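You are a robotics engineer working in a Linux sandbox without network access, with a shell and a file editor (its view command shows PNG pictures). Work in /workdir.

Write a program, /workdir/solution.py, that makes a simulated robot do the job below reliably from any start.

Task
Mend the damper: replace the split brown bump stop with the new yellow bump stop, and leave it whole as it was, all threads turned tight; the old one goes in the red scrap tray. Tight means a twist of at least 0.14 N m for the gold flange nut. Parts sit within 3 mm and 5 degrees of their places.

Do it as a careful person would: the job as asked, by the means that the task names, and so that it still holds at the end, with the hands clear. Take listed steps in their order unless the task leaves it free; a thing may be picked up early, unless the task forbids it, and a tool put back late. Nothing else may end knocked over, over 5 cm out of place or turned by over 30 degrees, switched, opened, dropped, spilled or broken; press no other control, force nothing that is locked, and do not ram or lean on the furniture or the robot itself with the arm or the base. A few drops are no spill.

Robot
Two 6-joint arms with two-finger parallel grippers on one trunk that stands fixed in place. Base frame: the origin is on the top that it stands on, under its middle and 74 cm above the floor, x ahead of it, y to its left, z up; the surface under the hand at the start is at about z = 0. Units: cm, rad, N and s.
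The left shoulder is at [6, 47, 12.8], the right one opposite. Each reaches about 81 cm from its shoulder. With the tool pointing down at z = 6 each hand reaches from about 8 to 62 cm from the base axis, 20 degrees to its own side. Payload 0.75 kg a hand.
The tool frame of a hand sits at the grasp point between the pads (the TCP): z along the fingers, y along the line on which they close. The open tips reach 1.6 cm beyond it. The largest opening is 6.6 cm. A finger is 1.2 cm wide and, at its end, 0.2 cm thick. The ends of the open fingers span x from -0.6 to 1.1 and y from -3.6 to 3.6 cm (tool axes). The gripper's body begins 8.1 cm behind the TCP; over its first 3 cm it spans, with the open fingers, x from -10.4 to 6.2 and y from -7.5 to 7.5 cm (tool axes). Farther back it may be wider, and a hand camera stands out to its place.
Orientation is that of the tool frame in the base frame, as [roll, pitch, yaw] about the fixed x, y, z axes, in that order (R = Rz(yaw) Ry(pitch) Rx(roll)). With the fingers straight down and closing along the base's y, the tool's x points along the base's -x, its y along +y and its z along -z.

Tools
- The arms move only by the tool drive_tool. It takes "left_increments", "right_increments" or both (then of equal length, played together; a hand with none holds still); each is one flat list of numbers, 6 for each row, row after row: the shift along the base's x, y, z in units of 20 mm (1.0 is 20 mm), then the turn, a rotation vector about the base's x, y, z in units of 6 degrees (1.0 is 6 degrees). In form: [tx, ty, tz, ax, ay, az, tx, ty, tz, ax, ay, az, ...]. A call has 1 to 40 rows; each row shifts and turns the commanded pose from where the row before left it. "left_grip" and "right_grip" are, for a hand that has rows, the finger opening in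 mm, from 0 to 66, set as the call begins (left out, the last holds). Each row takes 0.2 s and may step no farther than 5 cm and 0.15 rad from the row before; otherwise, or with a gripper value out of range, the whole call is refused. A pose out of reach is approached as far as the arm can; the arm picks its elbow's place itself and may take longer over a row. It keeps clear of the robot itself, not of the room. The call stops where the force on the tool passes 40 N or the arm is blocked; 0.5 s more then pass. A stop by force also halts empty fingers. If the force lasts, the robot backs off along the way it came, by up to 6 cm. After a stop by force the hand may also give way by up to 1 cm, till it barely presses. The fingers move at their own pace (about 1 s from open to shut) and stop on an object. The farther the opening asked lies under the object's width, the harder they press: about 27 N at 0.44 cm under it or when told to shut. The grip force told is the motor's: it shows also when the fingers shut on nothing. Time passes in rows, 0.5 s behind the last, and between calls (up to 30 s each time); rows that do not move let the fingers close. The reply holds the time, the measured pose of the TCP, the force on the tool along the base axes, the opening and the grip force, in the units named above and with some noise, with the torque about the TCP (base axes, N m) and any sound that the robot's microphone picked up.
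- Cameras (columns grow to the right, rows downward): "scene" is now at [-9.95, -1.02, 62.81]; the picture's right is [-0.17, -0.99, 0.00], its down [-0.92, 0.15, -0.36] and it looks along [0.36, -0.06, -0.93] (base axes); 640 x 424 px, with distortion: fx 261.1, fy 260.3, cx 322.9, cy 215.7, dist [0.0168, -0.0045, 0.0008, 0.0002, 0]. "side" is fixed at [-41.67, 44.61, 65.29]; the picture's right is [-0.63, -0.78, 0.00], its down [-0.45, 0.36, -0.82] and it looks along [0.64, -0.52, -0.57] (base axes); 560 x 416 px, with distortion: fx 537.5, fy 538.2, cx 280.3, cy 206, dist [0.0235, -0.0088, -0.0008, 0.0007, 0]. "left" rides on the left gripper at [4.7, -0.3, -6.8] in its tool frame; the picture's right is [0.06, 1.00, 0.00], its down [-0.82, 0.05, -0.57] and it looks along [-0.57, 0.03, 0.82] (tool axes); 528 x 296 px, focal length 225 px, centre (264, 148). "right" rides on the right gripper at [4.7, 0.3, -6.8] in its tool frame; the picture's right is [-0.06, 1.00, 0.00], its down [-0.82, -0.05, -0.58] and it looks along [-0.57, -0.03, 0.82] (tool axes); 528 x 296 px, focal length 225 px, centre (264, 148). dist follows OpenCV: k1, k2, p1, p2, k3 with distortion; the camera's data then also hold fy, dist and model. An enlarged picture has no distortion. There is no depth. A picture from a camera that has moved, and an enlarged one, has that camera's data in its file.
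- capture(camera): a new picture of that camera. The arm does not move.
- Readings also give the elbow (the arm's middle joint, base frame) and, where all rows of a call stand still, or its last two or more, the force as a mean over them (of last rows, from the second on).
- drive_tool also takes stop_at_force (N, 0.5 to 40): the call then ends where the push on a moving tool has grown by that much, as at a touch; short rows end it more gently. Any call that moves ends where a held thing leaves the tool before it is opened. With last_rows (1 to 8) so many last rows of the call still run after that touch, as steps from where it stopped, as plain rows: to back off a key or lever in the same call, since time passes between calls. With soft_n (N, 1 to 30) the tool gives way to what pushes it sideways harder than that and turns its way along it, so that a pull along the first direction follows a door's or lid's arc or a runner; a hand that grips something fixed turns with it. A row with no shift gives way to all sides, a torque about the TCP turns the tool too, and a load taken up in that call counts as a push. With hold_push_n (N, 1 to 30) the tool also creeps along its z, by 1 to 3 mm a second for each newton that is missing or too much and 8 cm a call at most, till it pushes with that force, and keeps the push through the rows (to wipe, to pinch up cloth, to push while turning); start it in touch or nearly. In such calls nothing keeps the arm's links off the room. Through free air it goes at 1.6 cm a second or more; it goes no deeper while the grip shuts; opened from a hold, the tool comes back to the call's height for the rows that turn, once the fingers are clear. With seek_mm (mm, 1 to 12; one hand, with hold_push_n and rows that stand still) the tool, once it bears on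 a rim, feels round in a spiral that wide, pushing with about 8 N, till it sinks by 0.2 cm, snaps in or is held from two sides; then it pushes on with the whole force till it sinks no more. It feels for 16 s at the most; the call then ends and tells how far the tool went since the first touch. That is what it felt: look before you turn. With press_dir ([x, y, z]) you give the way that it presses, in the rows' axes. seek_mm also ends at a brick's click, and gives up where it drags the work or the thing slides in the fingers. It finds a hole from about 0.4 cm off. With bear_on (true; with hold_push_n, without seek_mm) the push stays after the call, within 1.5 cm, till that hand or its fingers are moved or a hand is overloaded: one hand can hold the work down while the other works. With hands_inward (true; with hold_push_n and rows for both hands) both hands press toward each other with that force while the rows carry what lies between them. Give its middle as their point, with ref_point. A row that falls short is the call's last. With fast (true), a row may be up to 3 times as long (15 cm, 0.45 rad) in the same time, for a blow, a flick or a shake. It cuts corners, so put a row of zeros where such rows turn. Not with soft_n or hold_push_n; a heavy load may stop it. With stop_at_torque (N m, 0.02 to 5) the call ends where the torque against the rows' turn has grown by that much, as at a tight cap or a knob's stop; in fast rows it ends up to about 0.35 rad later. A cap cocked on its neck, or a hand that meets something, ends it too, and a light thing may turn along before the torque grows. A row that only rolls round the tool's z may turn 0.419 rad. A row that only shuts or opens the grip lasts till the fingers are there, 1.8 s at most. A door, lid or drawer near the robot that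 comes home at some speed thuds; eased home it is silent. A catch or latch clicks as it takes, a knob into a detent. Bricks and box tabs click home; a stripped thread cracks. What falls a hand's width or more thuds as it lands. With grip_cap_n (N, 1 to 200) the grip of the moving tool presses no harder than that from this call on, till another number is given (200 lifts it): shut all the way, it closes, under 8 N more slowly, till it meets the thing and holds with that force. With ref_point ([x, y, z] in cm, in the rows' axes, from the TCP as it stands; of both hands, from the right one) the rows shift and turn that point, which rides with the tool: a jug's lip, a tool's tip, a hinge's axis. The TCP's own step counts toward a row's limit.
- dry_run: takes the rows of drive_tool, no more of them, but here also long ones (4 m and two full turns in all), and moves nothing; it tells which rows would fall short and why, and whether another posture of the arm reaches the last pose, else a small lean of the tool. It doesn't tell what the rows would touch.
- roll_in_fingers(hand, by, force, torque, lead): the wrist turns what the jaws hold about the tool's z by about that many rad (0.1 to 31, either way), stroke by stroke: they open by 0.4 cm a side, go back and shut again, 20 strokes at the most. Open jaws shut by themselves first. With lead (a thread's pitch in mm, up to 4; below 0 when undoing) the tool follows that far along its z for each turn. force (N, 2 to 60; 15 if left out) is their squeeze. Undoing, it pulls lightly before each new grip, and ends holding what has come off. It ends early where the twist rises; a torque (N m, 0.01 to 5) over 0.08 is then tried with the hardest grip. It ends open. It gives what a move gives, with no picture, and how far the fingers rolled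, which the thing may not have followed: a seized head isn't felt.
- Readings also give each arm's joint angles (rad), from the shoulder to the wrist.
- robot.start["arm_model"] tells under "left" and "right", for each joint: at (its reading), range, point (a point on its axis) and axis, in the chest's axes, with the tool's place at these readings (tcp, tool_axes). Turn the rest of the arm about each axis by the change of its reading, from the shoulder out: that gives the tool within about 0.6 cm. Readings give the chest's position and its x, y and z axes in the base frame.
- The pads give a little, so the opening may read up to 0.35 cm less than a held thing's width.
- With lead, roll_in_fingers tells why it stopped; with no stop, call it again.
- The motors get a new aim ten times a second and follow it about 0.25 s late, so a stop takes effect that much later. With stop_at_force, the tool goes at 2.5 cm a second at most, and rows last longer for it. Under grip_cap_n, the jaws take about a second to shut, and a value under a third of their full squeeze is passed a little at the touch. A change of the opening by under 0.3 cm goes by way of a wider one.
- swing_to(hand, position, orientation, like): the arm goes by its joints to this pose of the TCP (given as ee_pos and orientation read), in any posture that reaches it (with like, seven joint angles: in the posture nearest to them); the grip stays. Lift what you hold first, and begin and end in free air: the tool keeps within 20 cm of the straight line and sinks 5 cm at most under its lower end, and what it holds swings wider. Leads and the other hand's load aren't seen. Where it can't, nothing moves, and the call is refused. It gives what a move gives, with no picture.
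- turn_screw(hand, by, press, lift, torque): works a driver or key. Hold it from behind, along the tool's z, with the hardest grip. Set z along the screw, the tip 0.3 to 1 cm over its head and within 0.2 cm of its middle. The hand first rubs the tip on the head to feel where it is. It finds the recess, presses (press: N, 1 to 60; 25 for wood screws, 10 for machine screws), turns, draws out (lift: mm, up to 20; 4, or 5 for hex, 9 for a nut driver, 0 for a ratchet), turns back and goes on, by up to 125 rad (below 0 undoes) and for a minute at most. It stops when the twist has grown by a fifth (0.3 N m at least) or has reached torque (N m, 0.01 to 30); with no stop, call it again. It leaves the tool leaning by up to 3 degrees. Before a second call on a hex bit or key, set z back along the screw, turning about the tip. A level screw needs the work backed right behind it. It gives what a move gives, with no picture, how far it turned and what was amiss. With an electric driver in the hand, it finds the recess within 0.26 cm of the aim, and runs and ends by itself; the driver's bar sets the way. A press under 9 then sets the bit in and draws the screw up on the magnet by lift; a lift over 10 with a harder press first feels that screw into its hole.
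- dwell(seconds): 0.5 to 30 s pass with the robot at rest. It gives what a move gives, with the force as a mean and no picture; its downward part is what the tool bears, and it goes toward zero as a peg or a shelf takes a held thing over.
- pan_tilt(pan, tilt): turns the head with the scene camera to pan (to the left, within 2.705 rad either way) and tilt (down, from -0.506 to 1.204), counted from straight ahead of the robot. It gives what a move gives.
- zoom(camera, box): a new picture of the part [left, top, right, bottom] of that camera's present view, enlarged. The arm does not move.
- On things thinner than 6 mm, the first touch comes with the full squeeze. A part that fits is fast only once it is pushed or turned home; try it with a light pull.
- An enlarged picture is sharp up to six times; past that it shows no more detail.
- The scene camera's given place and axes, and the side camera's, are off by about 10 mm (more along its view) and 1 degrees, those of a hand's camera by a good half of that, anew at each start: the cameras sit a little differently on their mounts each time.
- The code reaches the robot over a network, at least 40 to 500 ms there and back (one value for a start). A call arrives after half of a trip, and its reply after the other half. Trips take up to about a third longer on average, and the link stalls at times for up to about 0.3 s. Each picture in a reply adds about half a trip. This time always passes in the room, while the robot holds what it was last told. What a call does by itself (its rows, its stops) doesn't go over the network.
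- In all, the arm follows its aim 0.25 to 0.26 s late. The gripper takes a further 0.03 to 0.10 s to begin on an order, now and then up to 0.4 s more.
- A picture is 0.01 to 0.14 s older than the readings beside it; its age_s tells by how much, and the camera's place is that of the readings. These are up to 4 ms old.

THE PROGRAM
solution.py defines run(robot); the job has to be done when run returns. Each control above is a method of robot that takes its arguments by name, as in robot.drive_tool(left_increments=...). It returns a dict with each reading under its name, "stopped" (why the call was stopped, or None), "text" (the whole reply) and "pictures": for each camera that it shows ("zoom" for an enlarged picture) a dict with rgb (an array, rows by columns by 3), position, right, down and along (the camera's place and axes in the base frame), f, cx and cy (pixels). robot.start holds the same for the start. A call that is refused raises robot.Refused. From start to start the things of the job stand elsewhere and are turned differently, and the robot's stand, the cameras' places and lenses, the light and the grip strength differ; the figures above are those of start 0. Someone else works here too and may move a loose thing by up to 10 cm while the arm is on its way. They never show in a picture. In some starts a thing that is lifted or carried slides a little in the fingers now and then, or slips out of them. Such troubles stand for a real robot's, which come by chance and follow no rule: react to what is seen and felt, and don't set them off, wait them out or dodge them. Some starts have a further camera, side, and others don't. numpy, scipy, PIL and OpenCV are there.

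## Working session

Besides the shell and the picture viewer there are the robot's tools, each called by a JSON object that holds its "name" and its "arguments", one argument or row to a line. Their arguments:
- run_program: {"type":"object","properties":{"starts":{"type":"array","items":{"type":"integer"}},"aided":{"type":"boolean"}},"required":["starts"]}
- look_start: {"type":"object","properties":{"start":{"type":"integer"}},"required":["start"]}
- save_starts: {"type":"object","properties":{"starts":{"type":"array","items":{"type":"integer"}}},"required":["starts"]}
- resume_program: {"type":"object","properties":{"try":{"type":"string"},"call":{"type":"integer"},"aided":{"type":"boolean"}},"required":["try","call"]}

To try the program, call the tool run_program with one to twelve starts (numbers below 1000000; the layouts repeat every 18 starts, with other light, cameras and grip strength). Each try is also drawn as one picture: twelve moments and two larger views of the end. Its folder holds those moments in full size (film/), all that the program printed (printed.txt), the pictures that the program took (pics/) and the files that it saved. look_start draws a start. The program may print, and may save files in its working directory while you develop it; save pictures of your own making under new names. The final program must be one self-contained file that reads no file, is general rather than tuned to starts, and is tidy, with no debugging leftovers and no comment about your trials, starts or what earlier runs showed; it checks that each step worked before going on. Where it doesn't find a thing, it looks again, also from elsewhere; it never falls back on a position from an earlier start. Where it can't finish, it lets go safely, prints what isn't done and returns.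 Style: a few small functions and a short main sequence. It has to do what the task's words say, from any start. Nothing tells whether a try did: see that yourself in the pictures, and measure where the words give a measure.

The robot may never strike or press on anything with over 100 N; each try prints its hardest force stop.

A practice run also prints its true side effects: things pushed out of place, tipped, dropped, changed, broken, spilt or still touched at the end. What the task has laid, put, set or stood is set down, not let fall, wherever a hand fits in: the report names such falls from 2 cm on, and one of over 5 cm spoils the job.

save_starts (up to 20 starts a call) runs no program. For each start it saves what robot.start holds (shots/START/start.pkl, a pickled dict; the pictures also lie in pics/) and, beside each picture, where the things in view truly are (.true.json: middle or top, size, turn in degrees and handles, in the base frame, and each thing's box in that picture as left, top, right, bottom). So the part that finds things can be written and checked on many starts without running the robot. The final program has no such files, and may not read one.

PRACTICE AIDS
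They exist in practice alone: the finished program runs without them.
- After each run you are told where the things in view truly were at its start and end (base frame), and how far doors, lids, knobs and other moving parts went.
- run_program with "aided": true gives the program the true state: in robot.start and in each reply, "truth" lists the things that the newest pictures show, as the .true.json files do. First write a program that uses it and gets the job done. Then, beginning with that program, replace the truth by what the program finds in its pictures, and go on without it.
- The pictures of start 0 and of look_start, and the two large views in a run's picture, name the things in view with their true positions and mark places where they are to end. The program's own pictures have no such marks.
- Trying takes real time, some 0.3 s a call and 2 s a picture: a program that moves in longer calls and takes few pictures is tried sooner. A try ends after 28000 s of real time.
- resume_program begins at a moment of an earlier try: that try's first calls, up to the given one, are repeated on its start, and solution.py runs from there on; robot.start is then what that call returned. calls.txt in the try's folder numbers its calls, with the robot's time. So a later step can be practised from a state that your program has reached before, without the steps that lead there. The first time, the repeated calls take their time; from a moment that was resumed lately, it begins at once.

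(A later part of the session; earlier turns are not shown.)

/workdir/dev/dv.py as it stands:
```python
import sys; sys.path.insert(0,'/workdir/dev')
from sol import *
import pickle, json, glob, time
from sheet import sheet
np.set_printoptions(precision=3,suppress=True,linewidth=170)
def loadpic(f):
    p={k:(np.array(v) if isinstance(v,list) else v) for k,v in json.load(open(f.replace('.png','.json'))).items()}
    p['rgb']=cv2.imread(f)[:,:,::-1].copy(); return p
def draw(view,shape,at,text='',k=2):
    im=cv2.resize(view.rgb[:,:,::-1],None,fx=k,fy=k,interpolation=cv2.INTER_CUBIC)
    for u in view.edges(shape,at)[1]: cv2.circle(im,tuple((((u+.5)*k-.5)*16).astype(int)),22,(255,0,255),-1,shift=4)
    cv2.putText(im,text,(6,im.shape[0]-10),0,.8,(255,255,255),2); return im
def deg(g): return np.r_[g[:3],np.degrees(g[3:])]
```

```bash
cd /workdir && cat src/f_*.py
```

```text
# ---------------------------------------------------------------- the damper and its parts

# Where the fingers take a part: the height on its axis, how far that lies ahead of the TCP,
# the width there, and the turns about its axis at which they fit.
Grip = namedtuple("Grip", "height ahead width yaws")
ANY_YAW = range(0, 360, 15)


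class Part:
    """A part of the damper: how it looks, where it sits on the rod and how the fingers take it."""

    def __init__(self, name, shape, colour, *, seat, height, span, period, grips, lean, rests, slack):
        self.name, self.shape, self.colour = name, shape, colour
        self.seat, self.height, self.span = seat, height, span      # span: its largest radius
        self.period = period        # the turn after which it looks the same; 0 if it is round
        self.grips = grips          # for when it is upright, and for when it is not
        self.lean = lean            # how far it may lean in the fingers for what is to be done with it
        self.rests = rests          # the tilts at which it lies still
        self.slack = slack          # from how far beyond such a tilt it settles into it
        self.freedom = dict(turn=10 if period else 0.1, catch=3 if span < 2 else 9)     # for fitting its shape
        self.place = rise(seat)     # its pose on the damper
        self.at = None              # its pose where it was last seen on the bench

    def middle(self, at):
        return carry(at, UP * self.height / 2)

    def body(self, at):
        return np.vstack(bodies(self.shape, at))

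    def grip_for(self, at):
        return self.grips[int(slant(at) > 40)]

    def resting(self, bench, turn):
        """Its pose when, turned so, it touches the bench over the origin of a frame on it."""
        return bench @ pose(-np.r_[self.middle(turn)[:2], self.body(turn)[:, 2].min()]) @ turn

    def fit(self, view, guess, reach, tilt=1.5, any_turn=False):
        turns = np.arange(-self.period / 2, self.period / 2, 10) if any_turn and self.period else (0,)
        at, support = locate(view, self.shape, guess, reach, min(reach, 1.5), turns, tilt, **self.freedom)
        return at, support * tinted(view, self.body(at), self.colour)

    def sight(self, view, guess, reach, **options):
        at, support = self.fit(view, guess, reach, **options)
        if support < SURE:
            raise Trouble(f"the {self.name} is not where it should be")
        return at

    def identify(self, view, bench, reach):
        """Its pose if it lies, in any way, within `reach` of the origin of a frame on the bench; else None."""
        fits = [(0.7, None)]
        for tilt in self.rests:
            yaws = range(0, 360 if tilt % 180 else self.period or 1, 10)
            guesses = [self.resting(bench, spin(yaw) @ tip(tilt)) for yaw in yaws]
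            start = self.middle(guesses[0])

            def grounded(at):
                return view.on_level(view.pixel(self.middle(at)), start[2])

            middle = grounded(match(view, self.shape, guesses, reach))
            steps = [middle - start + (view.eye - middle) * nearer for nearer in (-0.04, 0, 0.04)]
            at = match(view, self.shape, [nudged(guess, step) for guess in guesses for step in steps], 0.8)
            at, support = refine(view, self.shape, at, 4 if tilt else 1.5, **self.freedom)
            shift = grounded(at) - self.middle(at)
            if norm(shift) < 0.1 * norm(view.eye - start) and tinted(view, self.body(at), self.colour):
                if tilt == 0 and support > 0.65:
                    return nudged(at, shift)
                fits.append((support, nudged(at, shift)))
        return max(fits, key=lambda fit: fit[0])[1]


class Damper:
    """The stand and the parts on it, the topmost first. Each hand has its own idea of where it is."""

    def __init__(self, parts):
        self.parts, self.frames = list(parts), {}

    def shape(self, without=None):
        layers = [(blank(part.shape) if part is without or part.shape is nut_shape else part.shape, part.place)
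                  for part in self.parts]
        top = max([part.seat + part.height for part in self.parts], default=1.8)
        rod = [(rod_shape(top), np.eye(4))] if top < ROD_TIP - 0.5 else []
        return stack(*rod, *layers, (foot_shape, np.eye(4)))

    def fit(self, view, frame, reach, tilt, without):
        shape = self.shape(without)
        if reach > 2:
            frame, reach, tilt = locate(view, shape, frame, reach, 2.0)[0], 1.2, 6
        return locate(view, shape, frame, reach, reach / 2, (-5, 0, 5) if tilt > 3 else (0,), tilt, 2 * tilt)

    def sight(self, hand, reach=0.8, tilt=1.5, without=None):
        """Look where the damper stands; gives the picture."""
        view = hand.look(carry(self.frames[hand], UP * 7), 5.5 + reach)
        frame, support = self.fit(view, self.frames[hand], reach, tilt, without)
        if support < 0.8 and self.follow_turn(view, frame if support > 0.45 else self.frames[hand]):
            frame, support = self.fit(view, self.frames[hand], reach, tilt, without)
        if support < SURE:
            raise Trouble(f"the {hand.side} hand does not see the damper")
        self.frames[hand] = frame
        return view

    def follow_turn(self, view, frame):
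        """See whether the mount has turned on the rod, as it may along with the nut."""
        for part in self.parts:
            if part.shape is mount_shape:
                at, support = part.fit(view, frame @ part.place, 1.5, any_turn=True)
                if support > 0.7 and abs(heading(inv(frame @ part.place) @ at)) > 3:
                    part.place = rise(part.place[2, 3]) @ spin(heading(inv(frame) @ at))
                    return True
        return False

    def meet(self, hand, lookout):
        """A thorough sight of the damper, which also shows how far the hand's readings are off the level."""
        for reach in (5, 2.5):
            hand.travel(self.frames[hand] @ lookout, 0.5)
            self.sight(hand, reach)
        hand.level = self.frames[hand] @ spin(-heading(self.frames[hand]))
        hand.level[:2, 3] = 0

    def inspect(self, hand, part, height=True):
        """Measure how a part is turned on the rod, and how high it sits."""
        view, frame = self.sight(hand, without=part), self.frames[hand]
        at = inv(frame) @ part.sight(view, frame @ part.place, reach=0.6, tilt=0.4, any_turn=True)
        eye, middle = carry(inv(frame), view.eye), part.middle(at)
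        on_axis = eye - (middle - eye) * (eye[:2] @ (middle - eye)[:2]) / norm((middle - eye)[:2]) ** 2
        part.place = rise(on_axis[2] - part.height / 2 if height else part.place[2, 3]) @ spin(heading(at))

    def recheck(self, hand, part):
        """See afresh whether a part is on the rod, and where."""
        frame, part.at = self.frames[hand], None
        self.parts = [other for other in self.parts if other is not part]
        hand.travel(frame @ rise(CLEAR + 3) @ DOWN, 0.5)
        view = hand.look(carry(frame, UP * 7), 7)
        for height in np.arange(part.seat, ROD_TIP, 1.5):
            at, support = part.fit(view, frame @ rise(height), 1.5, any_turn=True)
            place = inv(frame) @ at
            if support > 0.75 and norm(place[:2, 3]) < 1.3 and part.seat - 1 < place[2, 3] < ROD_TIP + 1:
                part.place = rise(place[2, 3]) @ spin(heading(place))
                self.parts.insert(0, part)
                self.sight(hand, 1.8)
                return self.inspect(hand, part)
```

```bash
cd /workdir && cat src/g_*.py
```

```text
# ---------------------------------------------------------------- handling the parts

PITCH = 0.15            # of the rod's thread
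ON_TIP = 11.35          # the height of the nut when it lies free on the rod's tip
MIDDLE = np.array([18.0, 0.0, 0.0])
POLE = np.vstack([ring(5, 9, count=12)] + [ring(2.5, z, (2 - z / 4.5, 0), count=8) for z in range(12, 36, 3)])


class Bench:
    """The robot at its bench: what is where, and how to move a part from place to place."""

    def __init__(self, robot):
        self.head, self.left, self.right = Head(robot), Hand(robot, "left"), Hand(robot, "right")
        stop = dict(seat=1.8, height=5.5, span=2.3, period=0, rests=(0, 79, 180), slack=12,
                    grips=(Grip(4.5, 0.2, 4.6, ANY_YAW), Grip(4.4, 0.8, 4.6, ANY_YAW)))
        self.old = Part("brown stop", stop_shape, "brown", lean=180, **stop)
        self.new = Part("yellow stop", stop_shape, "yellow", lean=13, **stop)
        self.mount = Part("mount", mount_shape, "pale", seat=8.0, height=2.4, span=5.6, period=180, rests=(0, 180),
                          lean=13, slack=80, grips=(Grip(1.6, 1.0, 4.8, (0, 180)), Grip(0.4, 0.7, 5.2, (90, 270))))
        self.nut = Part("nut", nut_shape, "yellow", seat=10.4, height=1.1, span=1.1, period=60, rests=(0, 107, 180),
                        lean=4, slack=45,
                        grips=(Grip(0.8, 1.25, 1.7, range(0, 360, 60)), Grip(0.1, 1.1, 2.2, ANY_YAW)))
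        self.damper = Damper([self.nut, self.mount, self.old])
        self.tray = self.backdrop = None

    def other(self, hand):
        return self.left if hand is self.right else self.right

    def eyes(self):
        """Cameras to search with: the head's first, then each hand's from several places."""
        yield self.head
        for hand in (self.right, self.left):
            hand.go_home()
        yield self.head
        for hand in (self.right, self.left):
            for x, y, yaw in ((14, 14, 0), (24, 20, 90), (24, 12, 170), (20, 10, -90), (14, 0, 0)):
                side = np.sign(hand.shoulder[1])
                hand.travel(pose((x, y * side, 25)) @ spin(yaw * side) @ DOWN, 2)
                yield hand
            hand.go_home()

    def search(self, name, colour, z, radius, span, identify, known=()):
        """Look, past the known bodies, for a patch of colour in whose close-up `identify` finds a pose."""
        for eye in self.eyes():
            for spot in spots(eye.look(MIDDLE, 32).without(known), colour, z, radius, span):
                at = identify(eye.look(spot, span + 4), spot)
                if at is not None:
                    return at
        raise Trouble(f"the {name} is nowhere to be seen")

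    def find_damper(self):
        def identify(view, spot):
            at, support = locate(view, damper.shape(), pose(spot * FLAT), 3, 0, range(-90, 90, 15), 2)
            return pose(view.on_level(view.pixel(at[:3, 3]), 0)) @ spin(heading(at)) if support > SURE else None

        damper = self.damper
        seen = damper.frames[self.right] = self.search("damper", "pale", 5, 4, 7.5, identify)
        damper.meet(self.right, rise(22) @ DOWN)
        true = damper.frames[self.right]
        self.head.calibrate(carry(seen, UP * 9), carry(true, UP * 9))
        damper.frames[self.left] = pose(carry(true, UP * 9) * FLAT) @ spin(heading(true))

    def find(self, part):
        part.at = self.search(part.name, part.colour, part.height * 0.6, part.grips[0].width / 2, part.span + 1,
                              lambda view, spot: part.identify(view, self.right.bench(spot), 2.5),
                              self.others(self.right, part))

    def find_tray(self):
        for eye in self.eyes():
            tray = red_tray(eye.look(MIDDLE, 32))
            if tray is not None:
                self.tray = tray
                return
        raise Trouble("the red tray is nowhere to be seen")

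    def others(self, hand, part):
        """The bodies of the other loose parts, and of the damper unless the part is on it."""
        loose = [other.body(other.at) for other in (self.old, self.new, self.mount, self.nut)
                 if other is not part and other.at is not None]
        return loose if part in self.damper.parts else loose + bodies(self.damper.shape(), self.damper.frames[hand])

    def obstacles(self, hand, part):
        """Points on everything that a hand has to keep clear of while it works on a part."""
        things = [body[::1 + len(body) // 40] for body in self.others(hand, part)]
        rim = polygon(carry(self.tray, rectangle(TRAY_SIZE, TRAY_RIM)), 16)
        return np.vstack([POLE, self.backdrop, *rim, *things])

    def free_spot(self, hand, then=None):
        """A place with room on the bench, near the damper, that this hand reaches and `then` another."""
        def away(point):
            return norm(GRID - point[:2], axis=2)

        room, damper = room_on_bench(self.head.look(MIDDLE, 32)), away(self.damper.frames[hand][:3, 3])
        cost = 0.2 * damper - np.minimum(room, 10) + 3 * np.maximum(hand.load.span + 2 - room, 0)
        cost += np.maximum(16 - damper, 0) + np.maximum(18 - away(np.zeros(2)), 0)
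        cost += np.maximum(abs(GRID[..., 0] - MIDDLE[0]) - 13, 0)
        for each in {hand, then or hand}:
            off = abs(away(each.shoulder) - 38)
            cost += 0.3 * np.maximum(off - 8, 0) + 3 * np.maximum(off - 15, 0)
        return hand.bench(np.r_[GRID[np.unravel_index(cost.argmin(), cost.shape)], 0])

    def choose_grasp(self, hand, part, at):
        """The tool's pose on a part, as nearly from the part's top as there is room for, and its cost."""
        grip, around, options = part.grip_for(at), self.obstacles(hand, part), []
        for yaw, lean in product(grip.yaws, range(-180, 180, 5)):
            grasp = spin(yaw) @ rise(grip.height) @ tip(lean) @ DOWN @ rise(-grip.ahead)
            tool = at @ grasp
            if slant(tool @ DOWN) < (55 if slant(at) > 40 else 40):
                cost = abs(lean) + 50 * (abs(lean) > part.lean) + 1000 * max(0, abs(tool[2, 1]) - 0.12)
                options.append((grasp, cost + hand.awkwardness(tool, grip.width + 2, around)))
        return min(options, key=lambda option: option[1])

    def choose_rest(self, hand, spot):
        """The pose to set the held part down in: as near to upright as the hand can turn it there."""
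        part, around, options = hand.load, self.obstacles(hand, hand.load), []
        hinge = unit(hand.held[1, :3] * FLAT)
        for rest, off, way in product(part.rests, range(0, part.slack + 1, 4), (1, -1)):
            at = part.resting(np.eye(4), pose(turn=hinge * np.radians(way * (rest + off))))
            if slant(at @ inv(hand.held) @ DOWN) < 75:
                for goal in (spot @ spin(yaw) @ at for yaw in ANY_YAW):
                    cost = hand.awkwardness(goal @ inv(hand.held), hand.grip.width + 1.6, around)
                    options.append((goal, 4 * rest + 3 * off + cost))
        return min(options, key=lambda option: option[1])[0]

    def lift(self, hand, part):
        """Take hold of a part that lies on the bench."""
        self.other(hand).go_home()
        hand.open(part.span * 2 + 1.6)
        hand.travel(part.at @ self.choose_grasp(hand, part, part.at)[0] @ rise(-9), 0.5)
        self.survey(hand, part, part.at, 3)
        grasp = self.choose_grasp(hand, part, part.at)[0]
        for back, reach in ((8, 2), (4.5, 1.2), (1.5, 1)):
            hand.travel(part.at @ grasp @ rise(-back), 0.3)
            part.at = part.sight(hand.look(part.middle(part.at), part.span + 2), part.at, reach)
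        hand.move(part.at @ grasp, 0.12, pace=1)
        hand.close_on(part, part.at)
        part.at = None

    def survey(self, hand, part, guess, reach):
        """See how a part lies on the bench near a pose."""
        middle = part.middle(guess)
        part.at = part.identify(hand.look(middle, part.span + reach + 1), hand.bench(middle), reach)
        if part.at is None:
            raise Trouble(f"the {part.name} is not where it should be")

    def set_down(self, hand, spot):
        """Lower the held part till it rests on a spot, let go, and see how it lies."""
        part = hand.load
        for height in (8, 3):
            goal = self.choose_rest(hand, spot)
            hand.travel(nudged(goal, UP * height) @ inv(hand.held), 0.5)
            hand.check_load()
        for _ in range(6):
            if hand.press(-UP) < 0.1:
                break
        if hand.lowest(hand.tool) > spot[2, 3] + 2:
            raise Trouble(f"something is in the way of the {part.name}")
        if part is self.mount and 20 < slant(goal) < 100:
            self.ease_over(hand)
        hand.let_go()
        at = hand.tool @ hand.held
        hand.drive(hand.tool[:3, 2] * -6)
        self.survey(hand, part, at, 2)

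    def ease_over(self, hand):
        """With a light grip, let a part that stands on one end swing down flat between the fingers."""
        at = hand.tool @ hand.held
        radius, away, hand.load = hand.load.span, -unit(at[:3, 2] * FLAT), None
        tilts = np.radians(np.linspace(slant(at), 12, 6))
        hand.drive(rest=4, grip_cap_n=5)
        for a, b in zip(tilts, tilts[1:]):
            arc = radius * (1.3 * away * (np.cos(b) - np.cos(a)) + UP * (np.sin(b) - np.sin(a)))
            hand.drive(np.r_[arc, np.cross(away, UP) * (a - b) * 0.6], pace=0.3)
        hand.drive(grip_cap_n=200)

    def fetch(self, hand, part):
        """Get a part from the bench into a hand, if need be after righting it or bringing it into reach."""
        for _ in range(5):
            if part.at is None:
                self.find(part)
            costs = {each: self.choose_grasp(each, part, part.at)[1] for each in (hand, self.other(hand))}
            helper = min(costs, key=lambda each: costs[each] + 500 * (each is not hand))
            if costs[helper] > 1400:
                raise Trouble(f"the {part.name} lies where no hand can get at it")
            self.lift(helper, part)
            if helper is hand and slant(DOWN @ hand.held) <= part.lean:
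                return
            helper.travel(nudged(helper.tool, UP * 6))
            self.set_down(helper, self.free_spot(helper, then=hand))
        raise Trouble(f"the {part.name} cannot be taken upright")

    def grip_on_rod(self, hand, part):
        damper = self.damper
        self.other(hand).go_home()
        grasp = self.choose_grasp(hand, part, damper.frames[hand] @ part.place)[0]
        hand.open(WIDE)
        damper.meet(hand, part.place @ grasp @ rise(min(part.place[2, 3] + grasp[2, 3] - 19, -8)))
        if part.period:
            damper.inspect(hand, part, height=False)
        for back in (5, 2):
            hand.move(damper.frames[hand] @ part.place @ grasp @ rise(-back), 0.15 + back / 15, pace=1)
            damper.sight(hand, 1.0)
        hand.move(damper.frames[hand] @ part.place @ grasp, 0.15, pace=1)
        hand.close_on(part, damper.frames[hand] @ part.place)

    def take_off(self, hand, part):
        """Draw a part off the rod."""
        self.grip_on_rod(hand, part)
        self.damper.parts.remove(part)
        hand.drive(UP * (CLEAR - 1 - part.place[2, 3]), pace=0.5, soft_n=2)

    def put_on(self, hand, part):
        """Thread the held part onto the rod and lower it as far as it goes."""
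        damper, end = self.damper, ON_TIP if part is self.nut else part.seat

        def place():
            return inv(damper.frames[hand]) @ hand.tool @ hand.held

        def centred(height):
            return damper.frames[hand] @ rise(height) @ spin(yaw) @ inv(hand.held)

        hand.travel(damper.frames[hand] @ rise(CLEAR - (DOWN @ hand.held)[2, 3]) @ DOWN, 0.5)
        self.check_hold(hand)
        damper.sight(hand, 1.8, tilt=2.5)
        if part is self.nut:
            hand.roll(-WRIST - hand.wrist)
        yaw = heading(place()) - (wrap(heading(place()), 180) if part is self.mount else 0)
        for _ in range(4):
            hand.move(centred(ROD_TIP + 0.7), 0.1, pace=1)
            self.check_hold(hand)
            damper.sight(hand, tilt=1)
            if norm(place()[:2, 3]) < 0.13:
                break
        stalls = 0
        while stalls < 3:
            sunk = hand.press(-UP, 6, 1.6, gap(hand.tool, centred(place()[2, 3])))
            if sunk < 0.3 and place()[2, 3] > end + 0.35:
                self.check_hold(hand)
            if sunk < 0.3 and place()[2, 3] > end + 0.35:
                stalls += 1
                hand.press(-UP, 6, 4, seek_mm=3)
            damper.sight(hand, tilt=0.5)
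            if sunk < 0.1 and place()[2, 3] < end + 0.35:
                part.place = rise(end) @ spin(heading(place()))
                return damper.parts.insert(0, part)
        raise Trouble(f"the {part.name} does not go onto the rod")

    def check_hold(self, hand):
        """Make sure that the held part sits well enough in the fingers to go onto the rod."""
        part = hand.load
        offset = 0.35 if part is self.nut else 2
        if not hand.check_load() or norm(hand.held[:2, 3]) > offset or slant(DOWN @ hand.held) > 1.6 * part.lean:
            raise Trouble(f"the {part.name} has slid in the fingers")
```

```bash
cd /workdir && cat src/h_*.py; cat dev/trace.py dev/build.sh dev/ed.py
```

```text
# ---------------------------------------------------------------- the job

TIGHT, FIRM = 0.155, 0.18   # the least twist (N m) that is accepted, and the twist aimed at
TRIES = 6


class Job(Bench):
    """The work on the nut, and the steps of the job."""

    def over_nut(self):
        hand, damper = self.right, self.damper
        hand.open(2.8)
        for height in (9, 5):
            hand.travel(damper.frames[hand] @ rise(self.nut.place[2, 3] + height) @ DOWN, 0.3)
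            damper.sight(hand, 1.8)
        damper.inspect(hand, self.nut)

    def grip_nut(self, way):
        """Take the nut on the rod by its flats, with the wrist wound back for a stroke (1 tightens, -1 undoes)."""
        hand, nut, grip = self.right, self.nut, self.nut.grips[0]
        hand.open(2.8)
        for looks in range(5):
            at = self.damper.frames[hand] @ nut.place
            now = heading(inv(at) @ hand.tool @ DOWN)
            yaw = way * 60 * ((way * now + np.degrees(WRIST + way * hand.wrist) + 4) // 60)
            goal = at @ spin(yaw) @ rise(grip.height + grip.ahead) @ DOWN
            if looks and norm(gap(hand.tool, goal)[:3] * [1, 1, 0.7]) < 0.15 and abs(now - yaw) < 3:
                break
            if abs(now - yaw) > 10:
                hand.roll(np.radians(now - yaw))
            hand.move(goal, 0.1, pace=1)
            self.damper.inspect(hand, nut)
        hand.drive(rest=4, opening=0)
        if not hand.holds(grip):
            raise Trouble("the fingers missed the nut")

    def stroke(self, way, **options):
        """Turn the gripped nut as far as the wrist goes; tells whether it was stopped."""
        hand, before = self.right, self.right.wrist
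        stopped = hand.roll(way * WRIST - before, **options)
        angle = hand.wrist - before
        height = np.clip(self.nut.place[2, 3] - PITCH * angle / 2 / np.pi, self.nut.seat, ON_TIP)
        self.nut.place = rise(height) @ spin(heading(self.nut.place) - np.degrees(angle))
        return stopped

    def unscrew(self):
        """Undo the nut till a light pull takes it off the rod."""
        hand, nut = self.right, self.nut
        self.over_nut()
        for _ in range(14):
            self.grip_nut(-1)
            self.stroke(-1)
            if nut.place[2, 3] > ON_TIP - 0.1 and hand.press(UP) > 0.7:
                hand.close_on(nut, hand.tool @ rise(nut.grips[0].height + nut.grips[0].ahead) @ DOWN)
                return self.damper.parts.remove(nut)
        raise Trouble("the nut does not come off")

    def start_nut(self):
        """Give the nut on the rod's tip its first turn, and feel that the thread has caught."""
        self.stroke(1, hold_push_n=3, press_dir=[0, 0, -1])
        if self.right.press(UP, seconds=1.6) > 0.6:
            self.damper.parts.remove(self.nut)
            raise Trouble("the nut has not caught the thread")

    def tighten(self):
        """Run the nut down, then turn it on in small steps till the twist, less the wrist's own, is enough."""
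        hand, nut, idle = self.right, self.nut, [0.03]
        for _ in range(16):
            self.grip_nut(1)
            if not self.stroke(1, swing=0.15, stop_at_torque=0.07):
                idle.append(hand.twist)
            elif nut.place[2, 3] > nut.seat + 0.25:
                self.stroke(-1)
            else:
                twists, peak = [0, 0], 0
                while peak < FIRM and hand.wrist < WRIST and hand.holds(nut.grips[0]):
                    hand.roll(0.04, rest=4)
                    twists.append(hand.twist - max(np.median(idle), 0.02))
                    peak = max(peak, np.median(twists[-3:]))
                if peak >= TIGHT:
                    return
        raise Trouble("the nut does not get tight")

    def pick(self, hand, part):
        """Get a part into a hand, from wherever it is."""
        if part not in self.damper.parts:
            self.fetch(hand, part)
        elif part is self.nut:
            self.unscrew()
        else:
            self.take_off(hand, part)

    def fitted(self, part):
        """Whether a part was last seen in its place, or for the nut, on its thread."""
        highest = ON_TIP - 0.1 if part is self.nut else part.seat + 0.6
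        return part in self.damper.parts and part.place[2, 3] < highest

    def straighten(self, mount):
        """Turn the mount on the rod till it is in line with the foot."""
        for _ in range(3):
            if abs(wrap(heading(mount.place), 180)) < 2:
                return
            self.grip_on_rod(self.right, mount)
            self.right.roll(np.radians(wrap(heading(mount.place), 180)), swing=0.1, rest=2)
            mount.place = rise(mount.seat)
            self.leave(mount, height=False)
        raise Trouble("the mount stays askew")

    def leave(self, part, height=True):
        """Let go on the rod, and see from above how a part sits."""
        hand, above = self.right, self.damper.frames[self.right] @ rise(CLEAR + 1)
        hand.let_go()
        hand.drive(above[:3, 2] * (above[2, 3] - hand.tool[2, 3]), pace=1)
        hand.travel(above @ DOWN, 0.5)
        self.damper.sight(hand, 1.8)
        self.damper.inspect(hand, part, height)

    def in_tray(self, part):
        if part in self.damper.parts:
            return False
        self.find_tray()
        if part.at is None:
            self.find(part)
        return np.all(np.abs(carry(inv(self.tray), part.middle(part.at))[:2]) < np.array(TRAY_SIZE) / 2 - 1)

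    def tray_floor(self, hand):
        """Go over the tray, and make sure that its floor is below."""
        floor = hand.bench(self.tray[:3, 3]) @ rise(TRAY_FLOOR)
        hand.travel(nudged(self.choose_rest(hand, floor), UP * 8) @ inv(hand.held))
        if not tinted(hand.look(floor[:3, 3], 12), carry(floor, ring(5, 0)), "red", 0.6):
            raise Trouble("the tray is not where it should be")
        return floor

    def look_around(self, part):
        for hand in (self.left, self.right):
            hand.calibrate()
        self.backdrop = things_behind(self.head.look(MIDDLE, 32), MIDDLE[0] + 8)
        self.find_damper()
        self.right.go_home()
        self.find_tray()
        self.find(part)

    def lay_aside(self, part):
        self.pick(self.right, part)
        self.set_down(self.right, self.free_spot(self.right))

    def scrap(self, part):
        if not self.in_tray(part):
            self.pick(self.left, part)
            self.set_down(self.left, self.tray_floor(self.left))
            self.left.go_home()
        if not self.in_tray(part):
            raise Trouble(f"the {part.name} is not in the tray")

    def refit(self, part):
        if not self.fitted(part):
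            self.pick(self.right, part)
            self.put_on(self.right, part)
            self.leave(part)
        if not self.fitted(part):
            raise Trouble(f"the {part.name} is not in its place")
        part.place[2, 3] = part.seat
        if part is self.mount:
            self.straighten(part)

    def screw_on(self, nut):
        def askew():
            return abs(wrap(heading(self.mount.place), 180)) > 4

        if not self.fitted(nut):
            self.pick(self.right, nut)
            self.put_on(self.right, nut)
            self.start_nut()
        elif askew():
            self.over_nut()
            self.grip_nut(-1)
            self.stroke(-1)
            self.leave(self.mount, height=False)
            self.straighten(self.mount)
        if self.right.load is None:
            self.over_nut()
        self.tighten()
        self.leave(self.mount, height=False)
        self.damper.inspect(self.right, nut)
        if nut.place[2, 3] > nut.seat + 0.25:
            raise Trouble("the nut is not on its seat")
        if askew():
            raise Trouble("the mount has turned with the nut")

    def draw_back(self):
        """Raise the hands, and set down what they hold."""
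        for hand in (self.left, self.right):
            if not hand.load:
                hand.let_go()
            hand.drive(UP * max(CLEAR - hand.lowest(hand.tool), 0), pace=1, soft_n=3)
            if hand.load:
                self.set_down(hand, self.free_spot(hand))
            hand.go_home()

    def attempt(self, step, part):
        """Do a step; after a trouble, draw back, see anew where the part is, and try again."""
        for tried in range(TRIES):
            try:
                if tried:
                    self.draw_back()
                if tried and step != self.look_around:
                    self.right.open(WIDE)
                    self.damper.recheck(self.right, part)
                step(part)
                return True
            except (Trouble, self.right.robot.Refused) as trouble:
                print(f"{step.__name__}: {trouble}")
        return False


def run(robot):
    job = Job(robot)
    steps = [(job.look_around, job.new), (job.lay_aside, job.nut), (job.lay_aside, job.mount), (job.scrap, job.old),
             (job.refit, job.new), (job.refit, job.mount), (job.screw_on, job.nut)]
    while steps and job.attempt(*steps[0]):
        steps.pop(0)
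    for step, part in steps:
        print(f"Not done: {step.__name__.replace('_', ' ')} ({part.name})")
    try:
        job.draw_back()
    except (Trouble, robot.Refused) as trouble:
        print(f"Not done: drawing the hands back ({trouble})")

# ---- dev tracing: wraps the finished classes
import pickle, time, traceback
np.set_printoptions(precision=2, suppress=True, linewidth=200)
def deg(g): return np.r_[g[:3], np.degrees(g[3:])]
def ps(at): return 'None' if at is None else f'{at[:3,3]} h{heading(at):.0f} s{slant(at):.0f}'
_S = dict(n=0, k=0, t=0, truth={}, job=None, cpu=time.process_time())
class _Robot:
    def __init__(self, robot): self._r, self.start, self.Refused = robot, robot.start, robot.Refused; self.note(robot.start)
    def note(self, r):
        _S['t'] = r.get('time', _S['t'])
        for t in r.get('truth', []) or []: _S['truth'][t['name']] = t
        if r.get('stopped'): log('STOP', r['stopped'][:110], r['left_ee_pos'], r['right_ee_pos'])
        for l in r.get('text', '').split('\n'):
            if 'sound' in l or 'heard' in l: log('SOUND', l)
    def __getattr__(self, k):
        f = getattr(self._r, k)
        def call(**a):
            if time.process_time() - _S['cpu'] > 3: log('SLOW', round(time.process_time() - _S['cpu'], 1))
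            r = f(**a); _S['n'] += 1; self.note(r); _S['cpu'] = time.process_time(); return r
        return call
_log = open('trace.txt', 'w', buffering=1)
def log(*a): print(f"[{_S['n']} {_S['t']:.0f}s]", *a, file=_log)
def tr(): return {k.split()[-3 if 'bump' in k else -1]: (t['centre'], t['yaw'], t['tilt']) for k, t in _S['truth'].items() if any(w in k for w in ('nut', 'mount', 'bump'))}
_refine = refine
def refine(view, shape, guess, *a, **k):
    at, s = _refine(view, shape, guess, *a, **k); _S['k'] += 1
    im = view.rgb[:, :, ::-1].copy()
    for u in view.edges(shape, at)[1]: cv2.circle(im, tuple((u * 16).astype(int)), 12, (255, 0, 255), -1, shift=4)
    cv2.putText(im, f"{_S['k']} {s:.2f}", (4, im.shape[0] - 6), 0, .6, (255, 255, 255), 2); cv2.imwrite(f"fit_{_S['k']:03d}.jpg", im)
    g = _S.pop('guess', None)
    log(f"   fit{_S['k']} {getattr(shape, '__name__', '')[:5]} {s:.2f}", deg(gap(g, at)) if g is not None else ps(at)); return at, s
_locate = locate
def locate(view, shape, guess, *a, **k):
    _S['guess'] = guess; return _locate(view, shape, guess, *a, **k)
_tinted = tinted
def tinted(view, body, colour, *a):
    r = _tinted(view, body, colour, *a)
    if not r: log('   NOT TINTED', colour)
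    return r
def _wrap(cls, name, after=None):
    f = getattr(cls, name)
    def g(self, *a, **k):
        what = ' '.join(getattr(x, 'name', None) or getattr(x, 'side', None) or '' for x in a)
        if after is None: log('>', name, what)
        try: r = f(self, *a, **k)
        except Trouble as e: log('TROUBLE in', name, what, e); raise
        if after: log('  ', name, what, *after(self, r, *a))
        return r
    g.__name__ = name
    setattr(cls, name, g)
for _n in 'find_damper lift set_down ease_over fetch take_off put_on over_nut unscrew start_nut tighten look_around lay_aside scrap refit screw_on draw_back straighten'.split():
    if hasattr(Job, _n): _wrap(Job, _n)
_wrap(Job, 'find', lambda s, r, p: (ps(p.at), tr()))
_wrap(Job, 'survey', lambda s, r, h, p, *a: (ps(p.at), tr()))
_wrap(Job, 'find_tray', lambda s, r: (ps(s.tray),))
_wrap(Job, 'tray_floor', lambda s, r, h: (ps(r),))
_wrap(Damper, 'recheck', lambda s, r, h, p: ([q.name for q in s.parts], tr()))
_wrap(Job, 'grip_nut', lambda s, r, w: (round(s.nut.place[2, 3], 2), round(heading(s.nut.place)), 'open', s.right.reading('opening'), s.right.reading('gripper_force'), 'q7', round(s.right.wrist, 2), tr().get('nut', '')))
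_wrap(Job, 'stroke', lambda s, r, w: (round(s.right.twist, 3), s.right.reading('wrist_force'), 'open', s.right.reading('opening')))
_wrap(Job, 'choose_grasp', lambda s, r, h, p, at: (deg(gap(DOWN, at @ r[0])), round(r[1])))
_wrap(Job, 'choose_rest', lambda s, r, h, *a: (ps(r), 'tool', deg(gap(DOWN, r @ inv(h.held)))))
_wrap(Job, 'free_spot', lambda s, r, h: (r[:3, 3],))
_wrap(Hand, 'press', lambda s, r, *a: (round(r, 2), 'z', round(s.tool[2, 3], 2), s.reading('wrist_force'), *((deg(gap(np.eye(4), inv(_S['job'].damper.frames[s]) @ s.tool @ s.held)),) if s.load else ())))
_wrap(Hand, 'check_load', lambda s, r: (r, deg(gap(np.eye(4), DOWN @ s.held)),))
_wrap(Hand, 'close_on', lambda s, r, *a: (s.reading('opening'), s.reading('gripper_force'), deg(gap(np.eye(4), DOWN @ s.held))))
_wrap(Damper, 'inspect', lambda s, r, h, p, *a: (round(p.place[2, 3], 2), round(heading(p.place), 1)))
_roll = Hand.roll
def _r(self, angle, **k):
    r = _roll(self, angle, **k)
    if 0 < angle < .1: log('   step', round(self.wrist, 2), round(self.twist, 3), self.reading('opening'))
    return r
Hand.roll = _r
_init = Job.__init__
def _i(self, robot): _init(self, robot); _S['job'] = self
Job.__init__ = _i
_run = run
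def run(robot):
    try: _run(_Robot(robot))
    except Exception: log(traceback.format_exc()); print(traceback.format_exc()[-600:])
#!/bin/bash
# build.sh [extra files] : concatenates src parts (+ experiment) into solution.py
cd /workdir; cat src/[a-y]_*.py "$@" > solution.py; python3 -m py_compile solution.py && cp solution.py dev/sol.py
def sub(f, a, b):
    f='/workdir/src/'+[n for n in __import__('os').listdir('/workdir/src') if n.startswith(f+'_')][0]
    s=open(f).read(); assert s.count(a)==1, (f, s.count(a), a); open(f,'w').write(s.replace(a,b))
def fun(f, name, new, indent=''):
    """replace a whole function/method"""
    import re,os
    f='/workdir/src/'+[n for n in os.listdir('/workdir/src') if n.startswith(f+'_')][0]
    L=open(f).read().split('\n'); i=[k for k,l in enumerate(L) if l.startswith(f'{indent}def {name}(')]; assert len(i)==1,(name,i); i=i[0]
    j=i+1
    while j<len(L) and (not L[j].strip() or L[j].startswith(indent+' ')): j+=1
    while not L[j-1].strip(): j-=1
    if not new:
        while j<len(L) and not L[j].strip(): j+=1
    L[i:j]=new.strip('\n').split('\n') if new else []
    open(f,'w').write('\n'.join(L))
def meth(f,name,new): fun(f,name,new,'    ')
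```

```bash
cd /workdir && cat dev/t15.py; cat dev/t7.py | head -40; cat dev/dbg.py
```

```text
from t7 import *
import collections
def mk(dx,dy):
    job=Job(R); job.backdrop=np.array([(36+z/2,y,z) for y in range(-20,10,2) for z in range(0,28,4)],float); job.tray=pose((dx+1.5,dy+24,0))
    for h in (job.left,job.right): job.damper.frames[h]=pose((dx,dy,0))
    job.damper.parts=[]; return job
def sim(a):
    name,tilt,seed=a; rng=np.random.default_rng(seed)
    dx,dy=rng.choice([13,18,23]),rng.choice([0,-5,-10]); job=mk(dx,dy); part=getattr(job,name)
    if name!='new': job.damper.parts=[job.new]
    while True:
        p=np.array([rng.uniform(-3,33),rng.uniform(-32,8),0])
        if norm(p-[dx,dy,0])>8+part.span/2 and norm(p)>10 and (abs(p[0]-dx-1.5)>10 or p[1]<dy+12): break
    part.at=part.resting(pose(p),spin(rng.uniform(0,360))@tip(tilt)); out=[]; hand=job.right
    for k in range(5):
        c={e:job.choose_grasp(e,part,part.at) for e in (job.right,job.left)}; h=min(c,key=lambda e:c[e][1]+500*(e is not hand))
        if c[h][1]>1400: out.append('X'); break
        tool=part.at@c[h][0]; h.held=inv(c[h][0]); h.load=part; h.grip=part.grip_for(part.at)
        out.append(f"{h.side[0]}{slant(tool@DOWN):.0f}/{slant(DOWN@h.held):.0f}"+'!'*int(c[h][1]>1000))
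        if h is hand and slant(DOWN@h.held)<=part.lean: out.append('ok'); break
        spot=pose((14,-25,0)) if h is hand else pose((dx-9,dy+14,0))
        g=job.choose_rest(h,spot); s=slant(g); out.append(f"rest{s:.0f}(t{slant(g@inv(h.held)@DOWN):.0f})"+'!'*int(h.awkwardness(g@inv(h.held),6,job.obstacles(h,part))>1000))
        if s<=part.slack+1: part.at=part.resting(spot,spin(heading(g)))
        else:
            r=min(part.rests,key=lambda r:abs(r-s)); ax=g[:3,2]; part.at=part.resting(spot,spin(np.degrees(np.arctan2(ax[1],ax[0])))@tip(r))
        h.load=None
    return f"{name} {tilt} d({dx},{dy}) p{p[:2].round()} "+' '.join(out)
if __name__=='__main__':
    from multiprocessing import Pool
    t=time.time()
    for l in Pool(2).map(sim,[(n,t_,s) for n,t_,k in (('new',79,20),('new',180,5),('mount',180,8),('nut',107,8),('nut',180,4)) for s in range(k)]): print(l)
    print(time.time()-t)
from dv import *
import glob, re
def pics(run):
    """zoom pictures of a run in order, with their call numbers"""
    calls=[l.split() for l in open(f'runs/{run}/calls.txt')]
    z=[int(c[0]) for c in calls if c[-1]=='zoom']
    fs=sorted(glob.glob(f'runs/{run}/pics/*_zoom.png'),key=lambda f:int(f.split('/')[-1].split('_')[0]))
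    return dict(zip(z,fs))
class R: start=pickle.load(open('shots/0/start.pkl','rb'))
if __name__=='__main__':
    job=Job(R); ims=[]
    cases=[('020_start4',197,job.new,(-6.7,-12.9)),('020_start7',171,job.new,(9.7,-.7)),('020_start7',187,job.new,(9.7,-.7)),('020_start7',200,job.new,(9.7,-.7)),
       ('020_start4',170,job.new,(.1,-13.2)),('020_start4',165,job.new,(.1,-13.2)),('020_start4',209,job.new,(18,-10)),('020_start9',237,job.mount,(16,-27.9)),('020_start9',235,job.mount,(18,-10)),
       ('020_start11',256,job.nut,(13,-13)),('020_start10',183,job.old,(22,12)),('020_start10',187,job.old,(23,13)),('020_start9',219,job.mount,(14,-26.5))]
    items=[(pics(r)[n],p,xy) for r,n,p,xy in cases]+[('runs/015_start0/pics/323_zoom.png',job.mount,(25.7,0)),('runs/015_start0/pics/322_zoom.png',job.mount,(25.7,0))]
    import sol
    _r=sol.refine
    def rf(*a,**k):
        at,s=_r(*a,**k); print(f'   {slant(at):.0f}:{s:.2f} z{part.middle(at)[2]:.1f}',end=''); return at,s
    sol.refine=rf
    for f,part,xy in items:
        v=View(loadpic(f)); t=time.time()
        at=part.identify(v,pose((*xy,0)),4)
        print('  ->',f[5:],part.name,None if at is None else (part.middle(at).round(1),round(slant(at))),f'{time.time()-t:.1f}s')
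        ims.append(draw(v,part.shape,at if at is not None else pose((0,0,-999)),'',1))
    ims=[cv2.resize(i,(400,240)) for i in ims]; ims+=[ims[0]*0]*(-len(ims)%4)
    cv2.imwrite('pics/a.png',np.vstack([np.hstack(ims[i:i+4]) for i in range(0,len(ims),4)]))

import pickle
np.set_printoptions(precision=2, suppress=True, linewidth=170)
def deg(g): return np.r_[g[:3], np.degrees(g[3:])]
def truth(r, name):
    for t in r.get('truth', []):
        if t['name'] == name: return t
def show(h, tag='', text=False):
    r = h.reply; k = h.side
    print(tag, 't', r['time'], deg(gap(DOWN, h.tool)), 'F', r[k+'_wrist_force'], 'M', r[k+'_moment'], 'open', r[k+'_opening'], r[k+'_gripper_force'], 'stop', r['stopped'])
    if text: print('   TEXT', [l for l in r['text'].split('\n') if not l.startswith(('left_', 'right_', 'chest', 'head', 'time'))])
_n = [0]; _cams = {}
def snap(view, shape, at, text=''):
    im = cv2.resize(view.rgb[:, :, ::-1], None, fx=2, fy=2, interpolation=cv2.INTER_CUBIC)
    if shape is not None:
        for u in view.edges(shape, at)[1]: cv2.circle(im, tuple((((u+.5)*2-.5)*16).astype(int)), 22, (255, 0, 255), -1, shift=4)
    cv2.putText(im, text, (6, im.shape[0]-10), 0, .8, (255, 255, 255), 2)
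    _n[0] += 1; cv2.imwrite(f'fit_{_n[0]:03d}.jpg', im)
def watch(robot, point, radius=5, cam='scene'):
    if cam not in _cams: _cams[cam] = View(robot.start['pictures'][cam]) if cam in robot.start.get('pictures', {}) else View(robot.capture(camera=cam)['pictures'][cam])
    v = _cams[cam]
    r = robot.zoom(camera=cam, box=frame_for(v, np.array(point, float), radius)); snap(View(r['pictures']['zoom']), None, None, cam)
class Counting:
    """dev only: counts calls, remembers the newest truth"""
    def __init__(self, robot, n=0): self._r, self.n, self.start, self.Refused, self.truth = robot, n, robot.start, robot.Refused, {}; self.note(robot.start)
    def note(self, r):
        for t in r.get('truth', []) or []: self.truth[t['name']] = t
    def __getattr__(self, k):
        f = getattr(self._r, k)
        def call(**a):
            r = f(**a); self.n += 1; self.note(r); return r
        return call
def tr(robot, *names):
    for n in names:
        for k, t in robot.truth.items():
            if n in k and 'centre' in t: print('      truth', n, t['centre'], t['yaw'], t['tilt'])
import os, copy
def checkpoint(robot, tag, **state):
    out = {k: ({a: b for a, b in v.__dict__.items() if a != 'robot' and not callable(b)} if hasattr(v, '__dict__') else v) for k, v in state.items()}
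    pickle.dump((robot.n, out), open(f'state_{tag}.pkl', 'wb')); print('CHECKPOINT', tag, 'call', robot.n)
def restore(robot, path):
    robot.n, out = pickle.load(open(path, 'rb')); return out
def rehand(robot, d):
    h = Hand.__new__(Hand); h.__dict__.update(d); h.robot = robot; return h
```

```bash
cd /workdir; grep -n "grip_nut\|stroke\|> \|TROUBLE\|STOP" runs/023_start11/trace.txt | head -70 | cut -c1-190
```

```text
1:[0 0s] > look_around yellow stop
4:[7 9s] > find_damper 
13:[18 23s] > lay_aside nut
14:[18 23s] > unscrew 
15:[18 23s] > over_nut 
24:[35 49s]    grip_nut  10.47 -1 open 1.6 32.7 q7 2.27 ([23.0, 0.0, 10.9], -90.0, 0)
25:[36 53s]    stroke  -0.009 [ 1.6  3.9 -0.5] open 1.6
29:[42 64s]    grip_nut  10.61 -65 open 1.6 32.6 q7 2.36 ([23.0, 0.0, 11.1], -155.0, 0)
30:[43 68s]    stroke  -0.032 [-0.6 -1.8  9.5] open 1.6
39:[57 88s]    grip_nut  10.68 -126 open 1.6 32.6 q7 2.38 ([23.0, 0.0, 11.2], 143.0, 0)
40:[58 92s]    stroke  -0.032 [-0.1  0.9  9.1] open 1.6
52:[83 124s]    grip_nut  10.75 175 open 1.6 32.7 q7 2.34 ([23.0, 0.0, 11.3], 86.0, 0)
53:[84 127s]    stroke  -0.009 [1.1 2.5 9. ] open 1.6
62:[100 150s]    grip_nut  10.91 87 open 1.6 32.1 q7 2.86 ([23.0, 0.0, 11.4], -4.0, 0)
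63:[101 154s]    stroke  -0.012 [ 0.1 -0.6  7.7] open 1.6
67:[106 164s]    grip_nut  10.98 55 open 1.6 32.6 q7 2.32 ([23.0, 0.0, 11.6], -34.0, 0)
68:[107 167s]    stroke  -0.011 [0.1 0.3 4.3] open 1.6
75:[122 188s]    grip_nut  11.12 -5 open 1.6 33.5 q7 2.36 ([23.0, 0.0, 11.7], -95.0, 0)
76:[123 192s]    stroke  -0.061 [0.6 1.8 9.6] open 1.6
80:[130 204s]    grip_nut  11.28 -63 open 1.6 33.4 q7 2.33 ([23.0, 0.0, 11.8], -155.0, 0)
81:[131 208s]    stroke  0.004 [0.8 1.8 1.2] open 1.6
85:[134 213s] > set_down right 
97:[146 237s] > lay_aside mount
98:[146 237s] > take_off right mount
111:[167 267s] > set_down right 
123:[178 289s] > scrap brown stop
124:[178 289s] > take_off left brown stop
135:[196 325s] > set_down left 
148:[208 347s] > refit yellow stop
149:[208 347s] > fetch right yellow stop
152:[208 347s] > lift right yellow stop
161:[220 364s] > put_on right yellow stop
175:[241 396s] STOP stopped in row 20 (right hand): it sank and bears again, or is held from two sides; the commanded pose is now  [27.21, 23.32, 26.66] [22.84, -0.07, 10.1]
188:[253 413s] > refit mount
189:[253 413s] > fetch right mount
192:[253 413s] > lift right mount
201:[265 431s] > put_on right mount
220:[292 466s] > straighten mount
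221:[292 466s] > screw_on nut
222:[292 466s] > fetch right nut
225:[292 466s] > lift right nut
234:[305 485s] > put_on right nut
248:[329 515s] > start_nut 
249:[330 520s]    stroke  0.053 [-1.  -1.6 -1.9] open 1.6
251:[331 522s] > tighten 
255:[339 536s]    grip_nut  11.24 -36 open 1.6 32.4 q7 -2.33 ([23.0, 0.0, 11.7], 114.0, 0)
256:[340 544s]    stroke  0.017 [ 0.3 -0.9 -8.2] open 1.6
263:[354 563s]    grip_nut  11.08 23 open 1.6 32.9 q7 -2.33 ([23.0, 0.0, 11.6], 174.0, 0)
264:[355 576s]    stroke  0.039 [ -0.2  -0.7 -11.2] open 1.6
271:[372 598s]    grip_nut  10.96 84 open 1.6 32.5 q7 -2.36 ([23.0, 0.0, 11.5], -126.0, 0)
272:[373 612s]    stroke  0.023 [ 1.9  5.9 -8.1] open 1.6
276:[378 622s]    grip_nut  10.85 143 open 1.6 32.9 q7 -2.33 ([23.0, 0.0, 11.3], -66.0, 0)
277:[379 631s]    stroke  0.023 [-0.2 -1.  -0.3] open 1.6
281:[383 640s]    grip_nut  10.75 -156 open 1.6 32.7 q7 -2.32 ([23.0, 0.0, 11.2], -6.0, 0)
282:[384 651s]    stroke  0.023 [-1.3 -4.6 -0.2] open 1.6
292:[400 672s]    grip_nut  10.61 -92 open 1.6 32.9 q7 -2.42 ([23.0, 0.0, 11.1], 59.0, 0)
293:[401 684s]    stroke  0.069 [-0.3  0.  -7.6] open 1.6
297:[407 695s]    grip_nut  10.51 -38 open 1.6 33.6 q7 -2.34 ([23.0, 0.0, 11.0], 173.0, 0)
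298:[408 700s] STOP stopped in row 13 (right hand): the torque grew by the amount asked; the commanded pose is now the measured on [27.2, 23.31, 26.62] [22.84, 0.02, 12.88]
299:[408 700s]    stroke  -0.077 [-0.5  0.   0.6] open 1.6
315:[422 721s] > draw_back 
```

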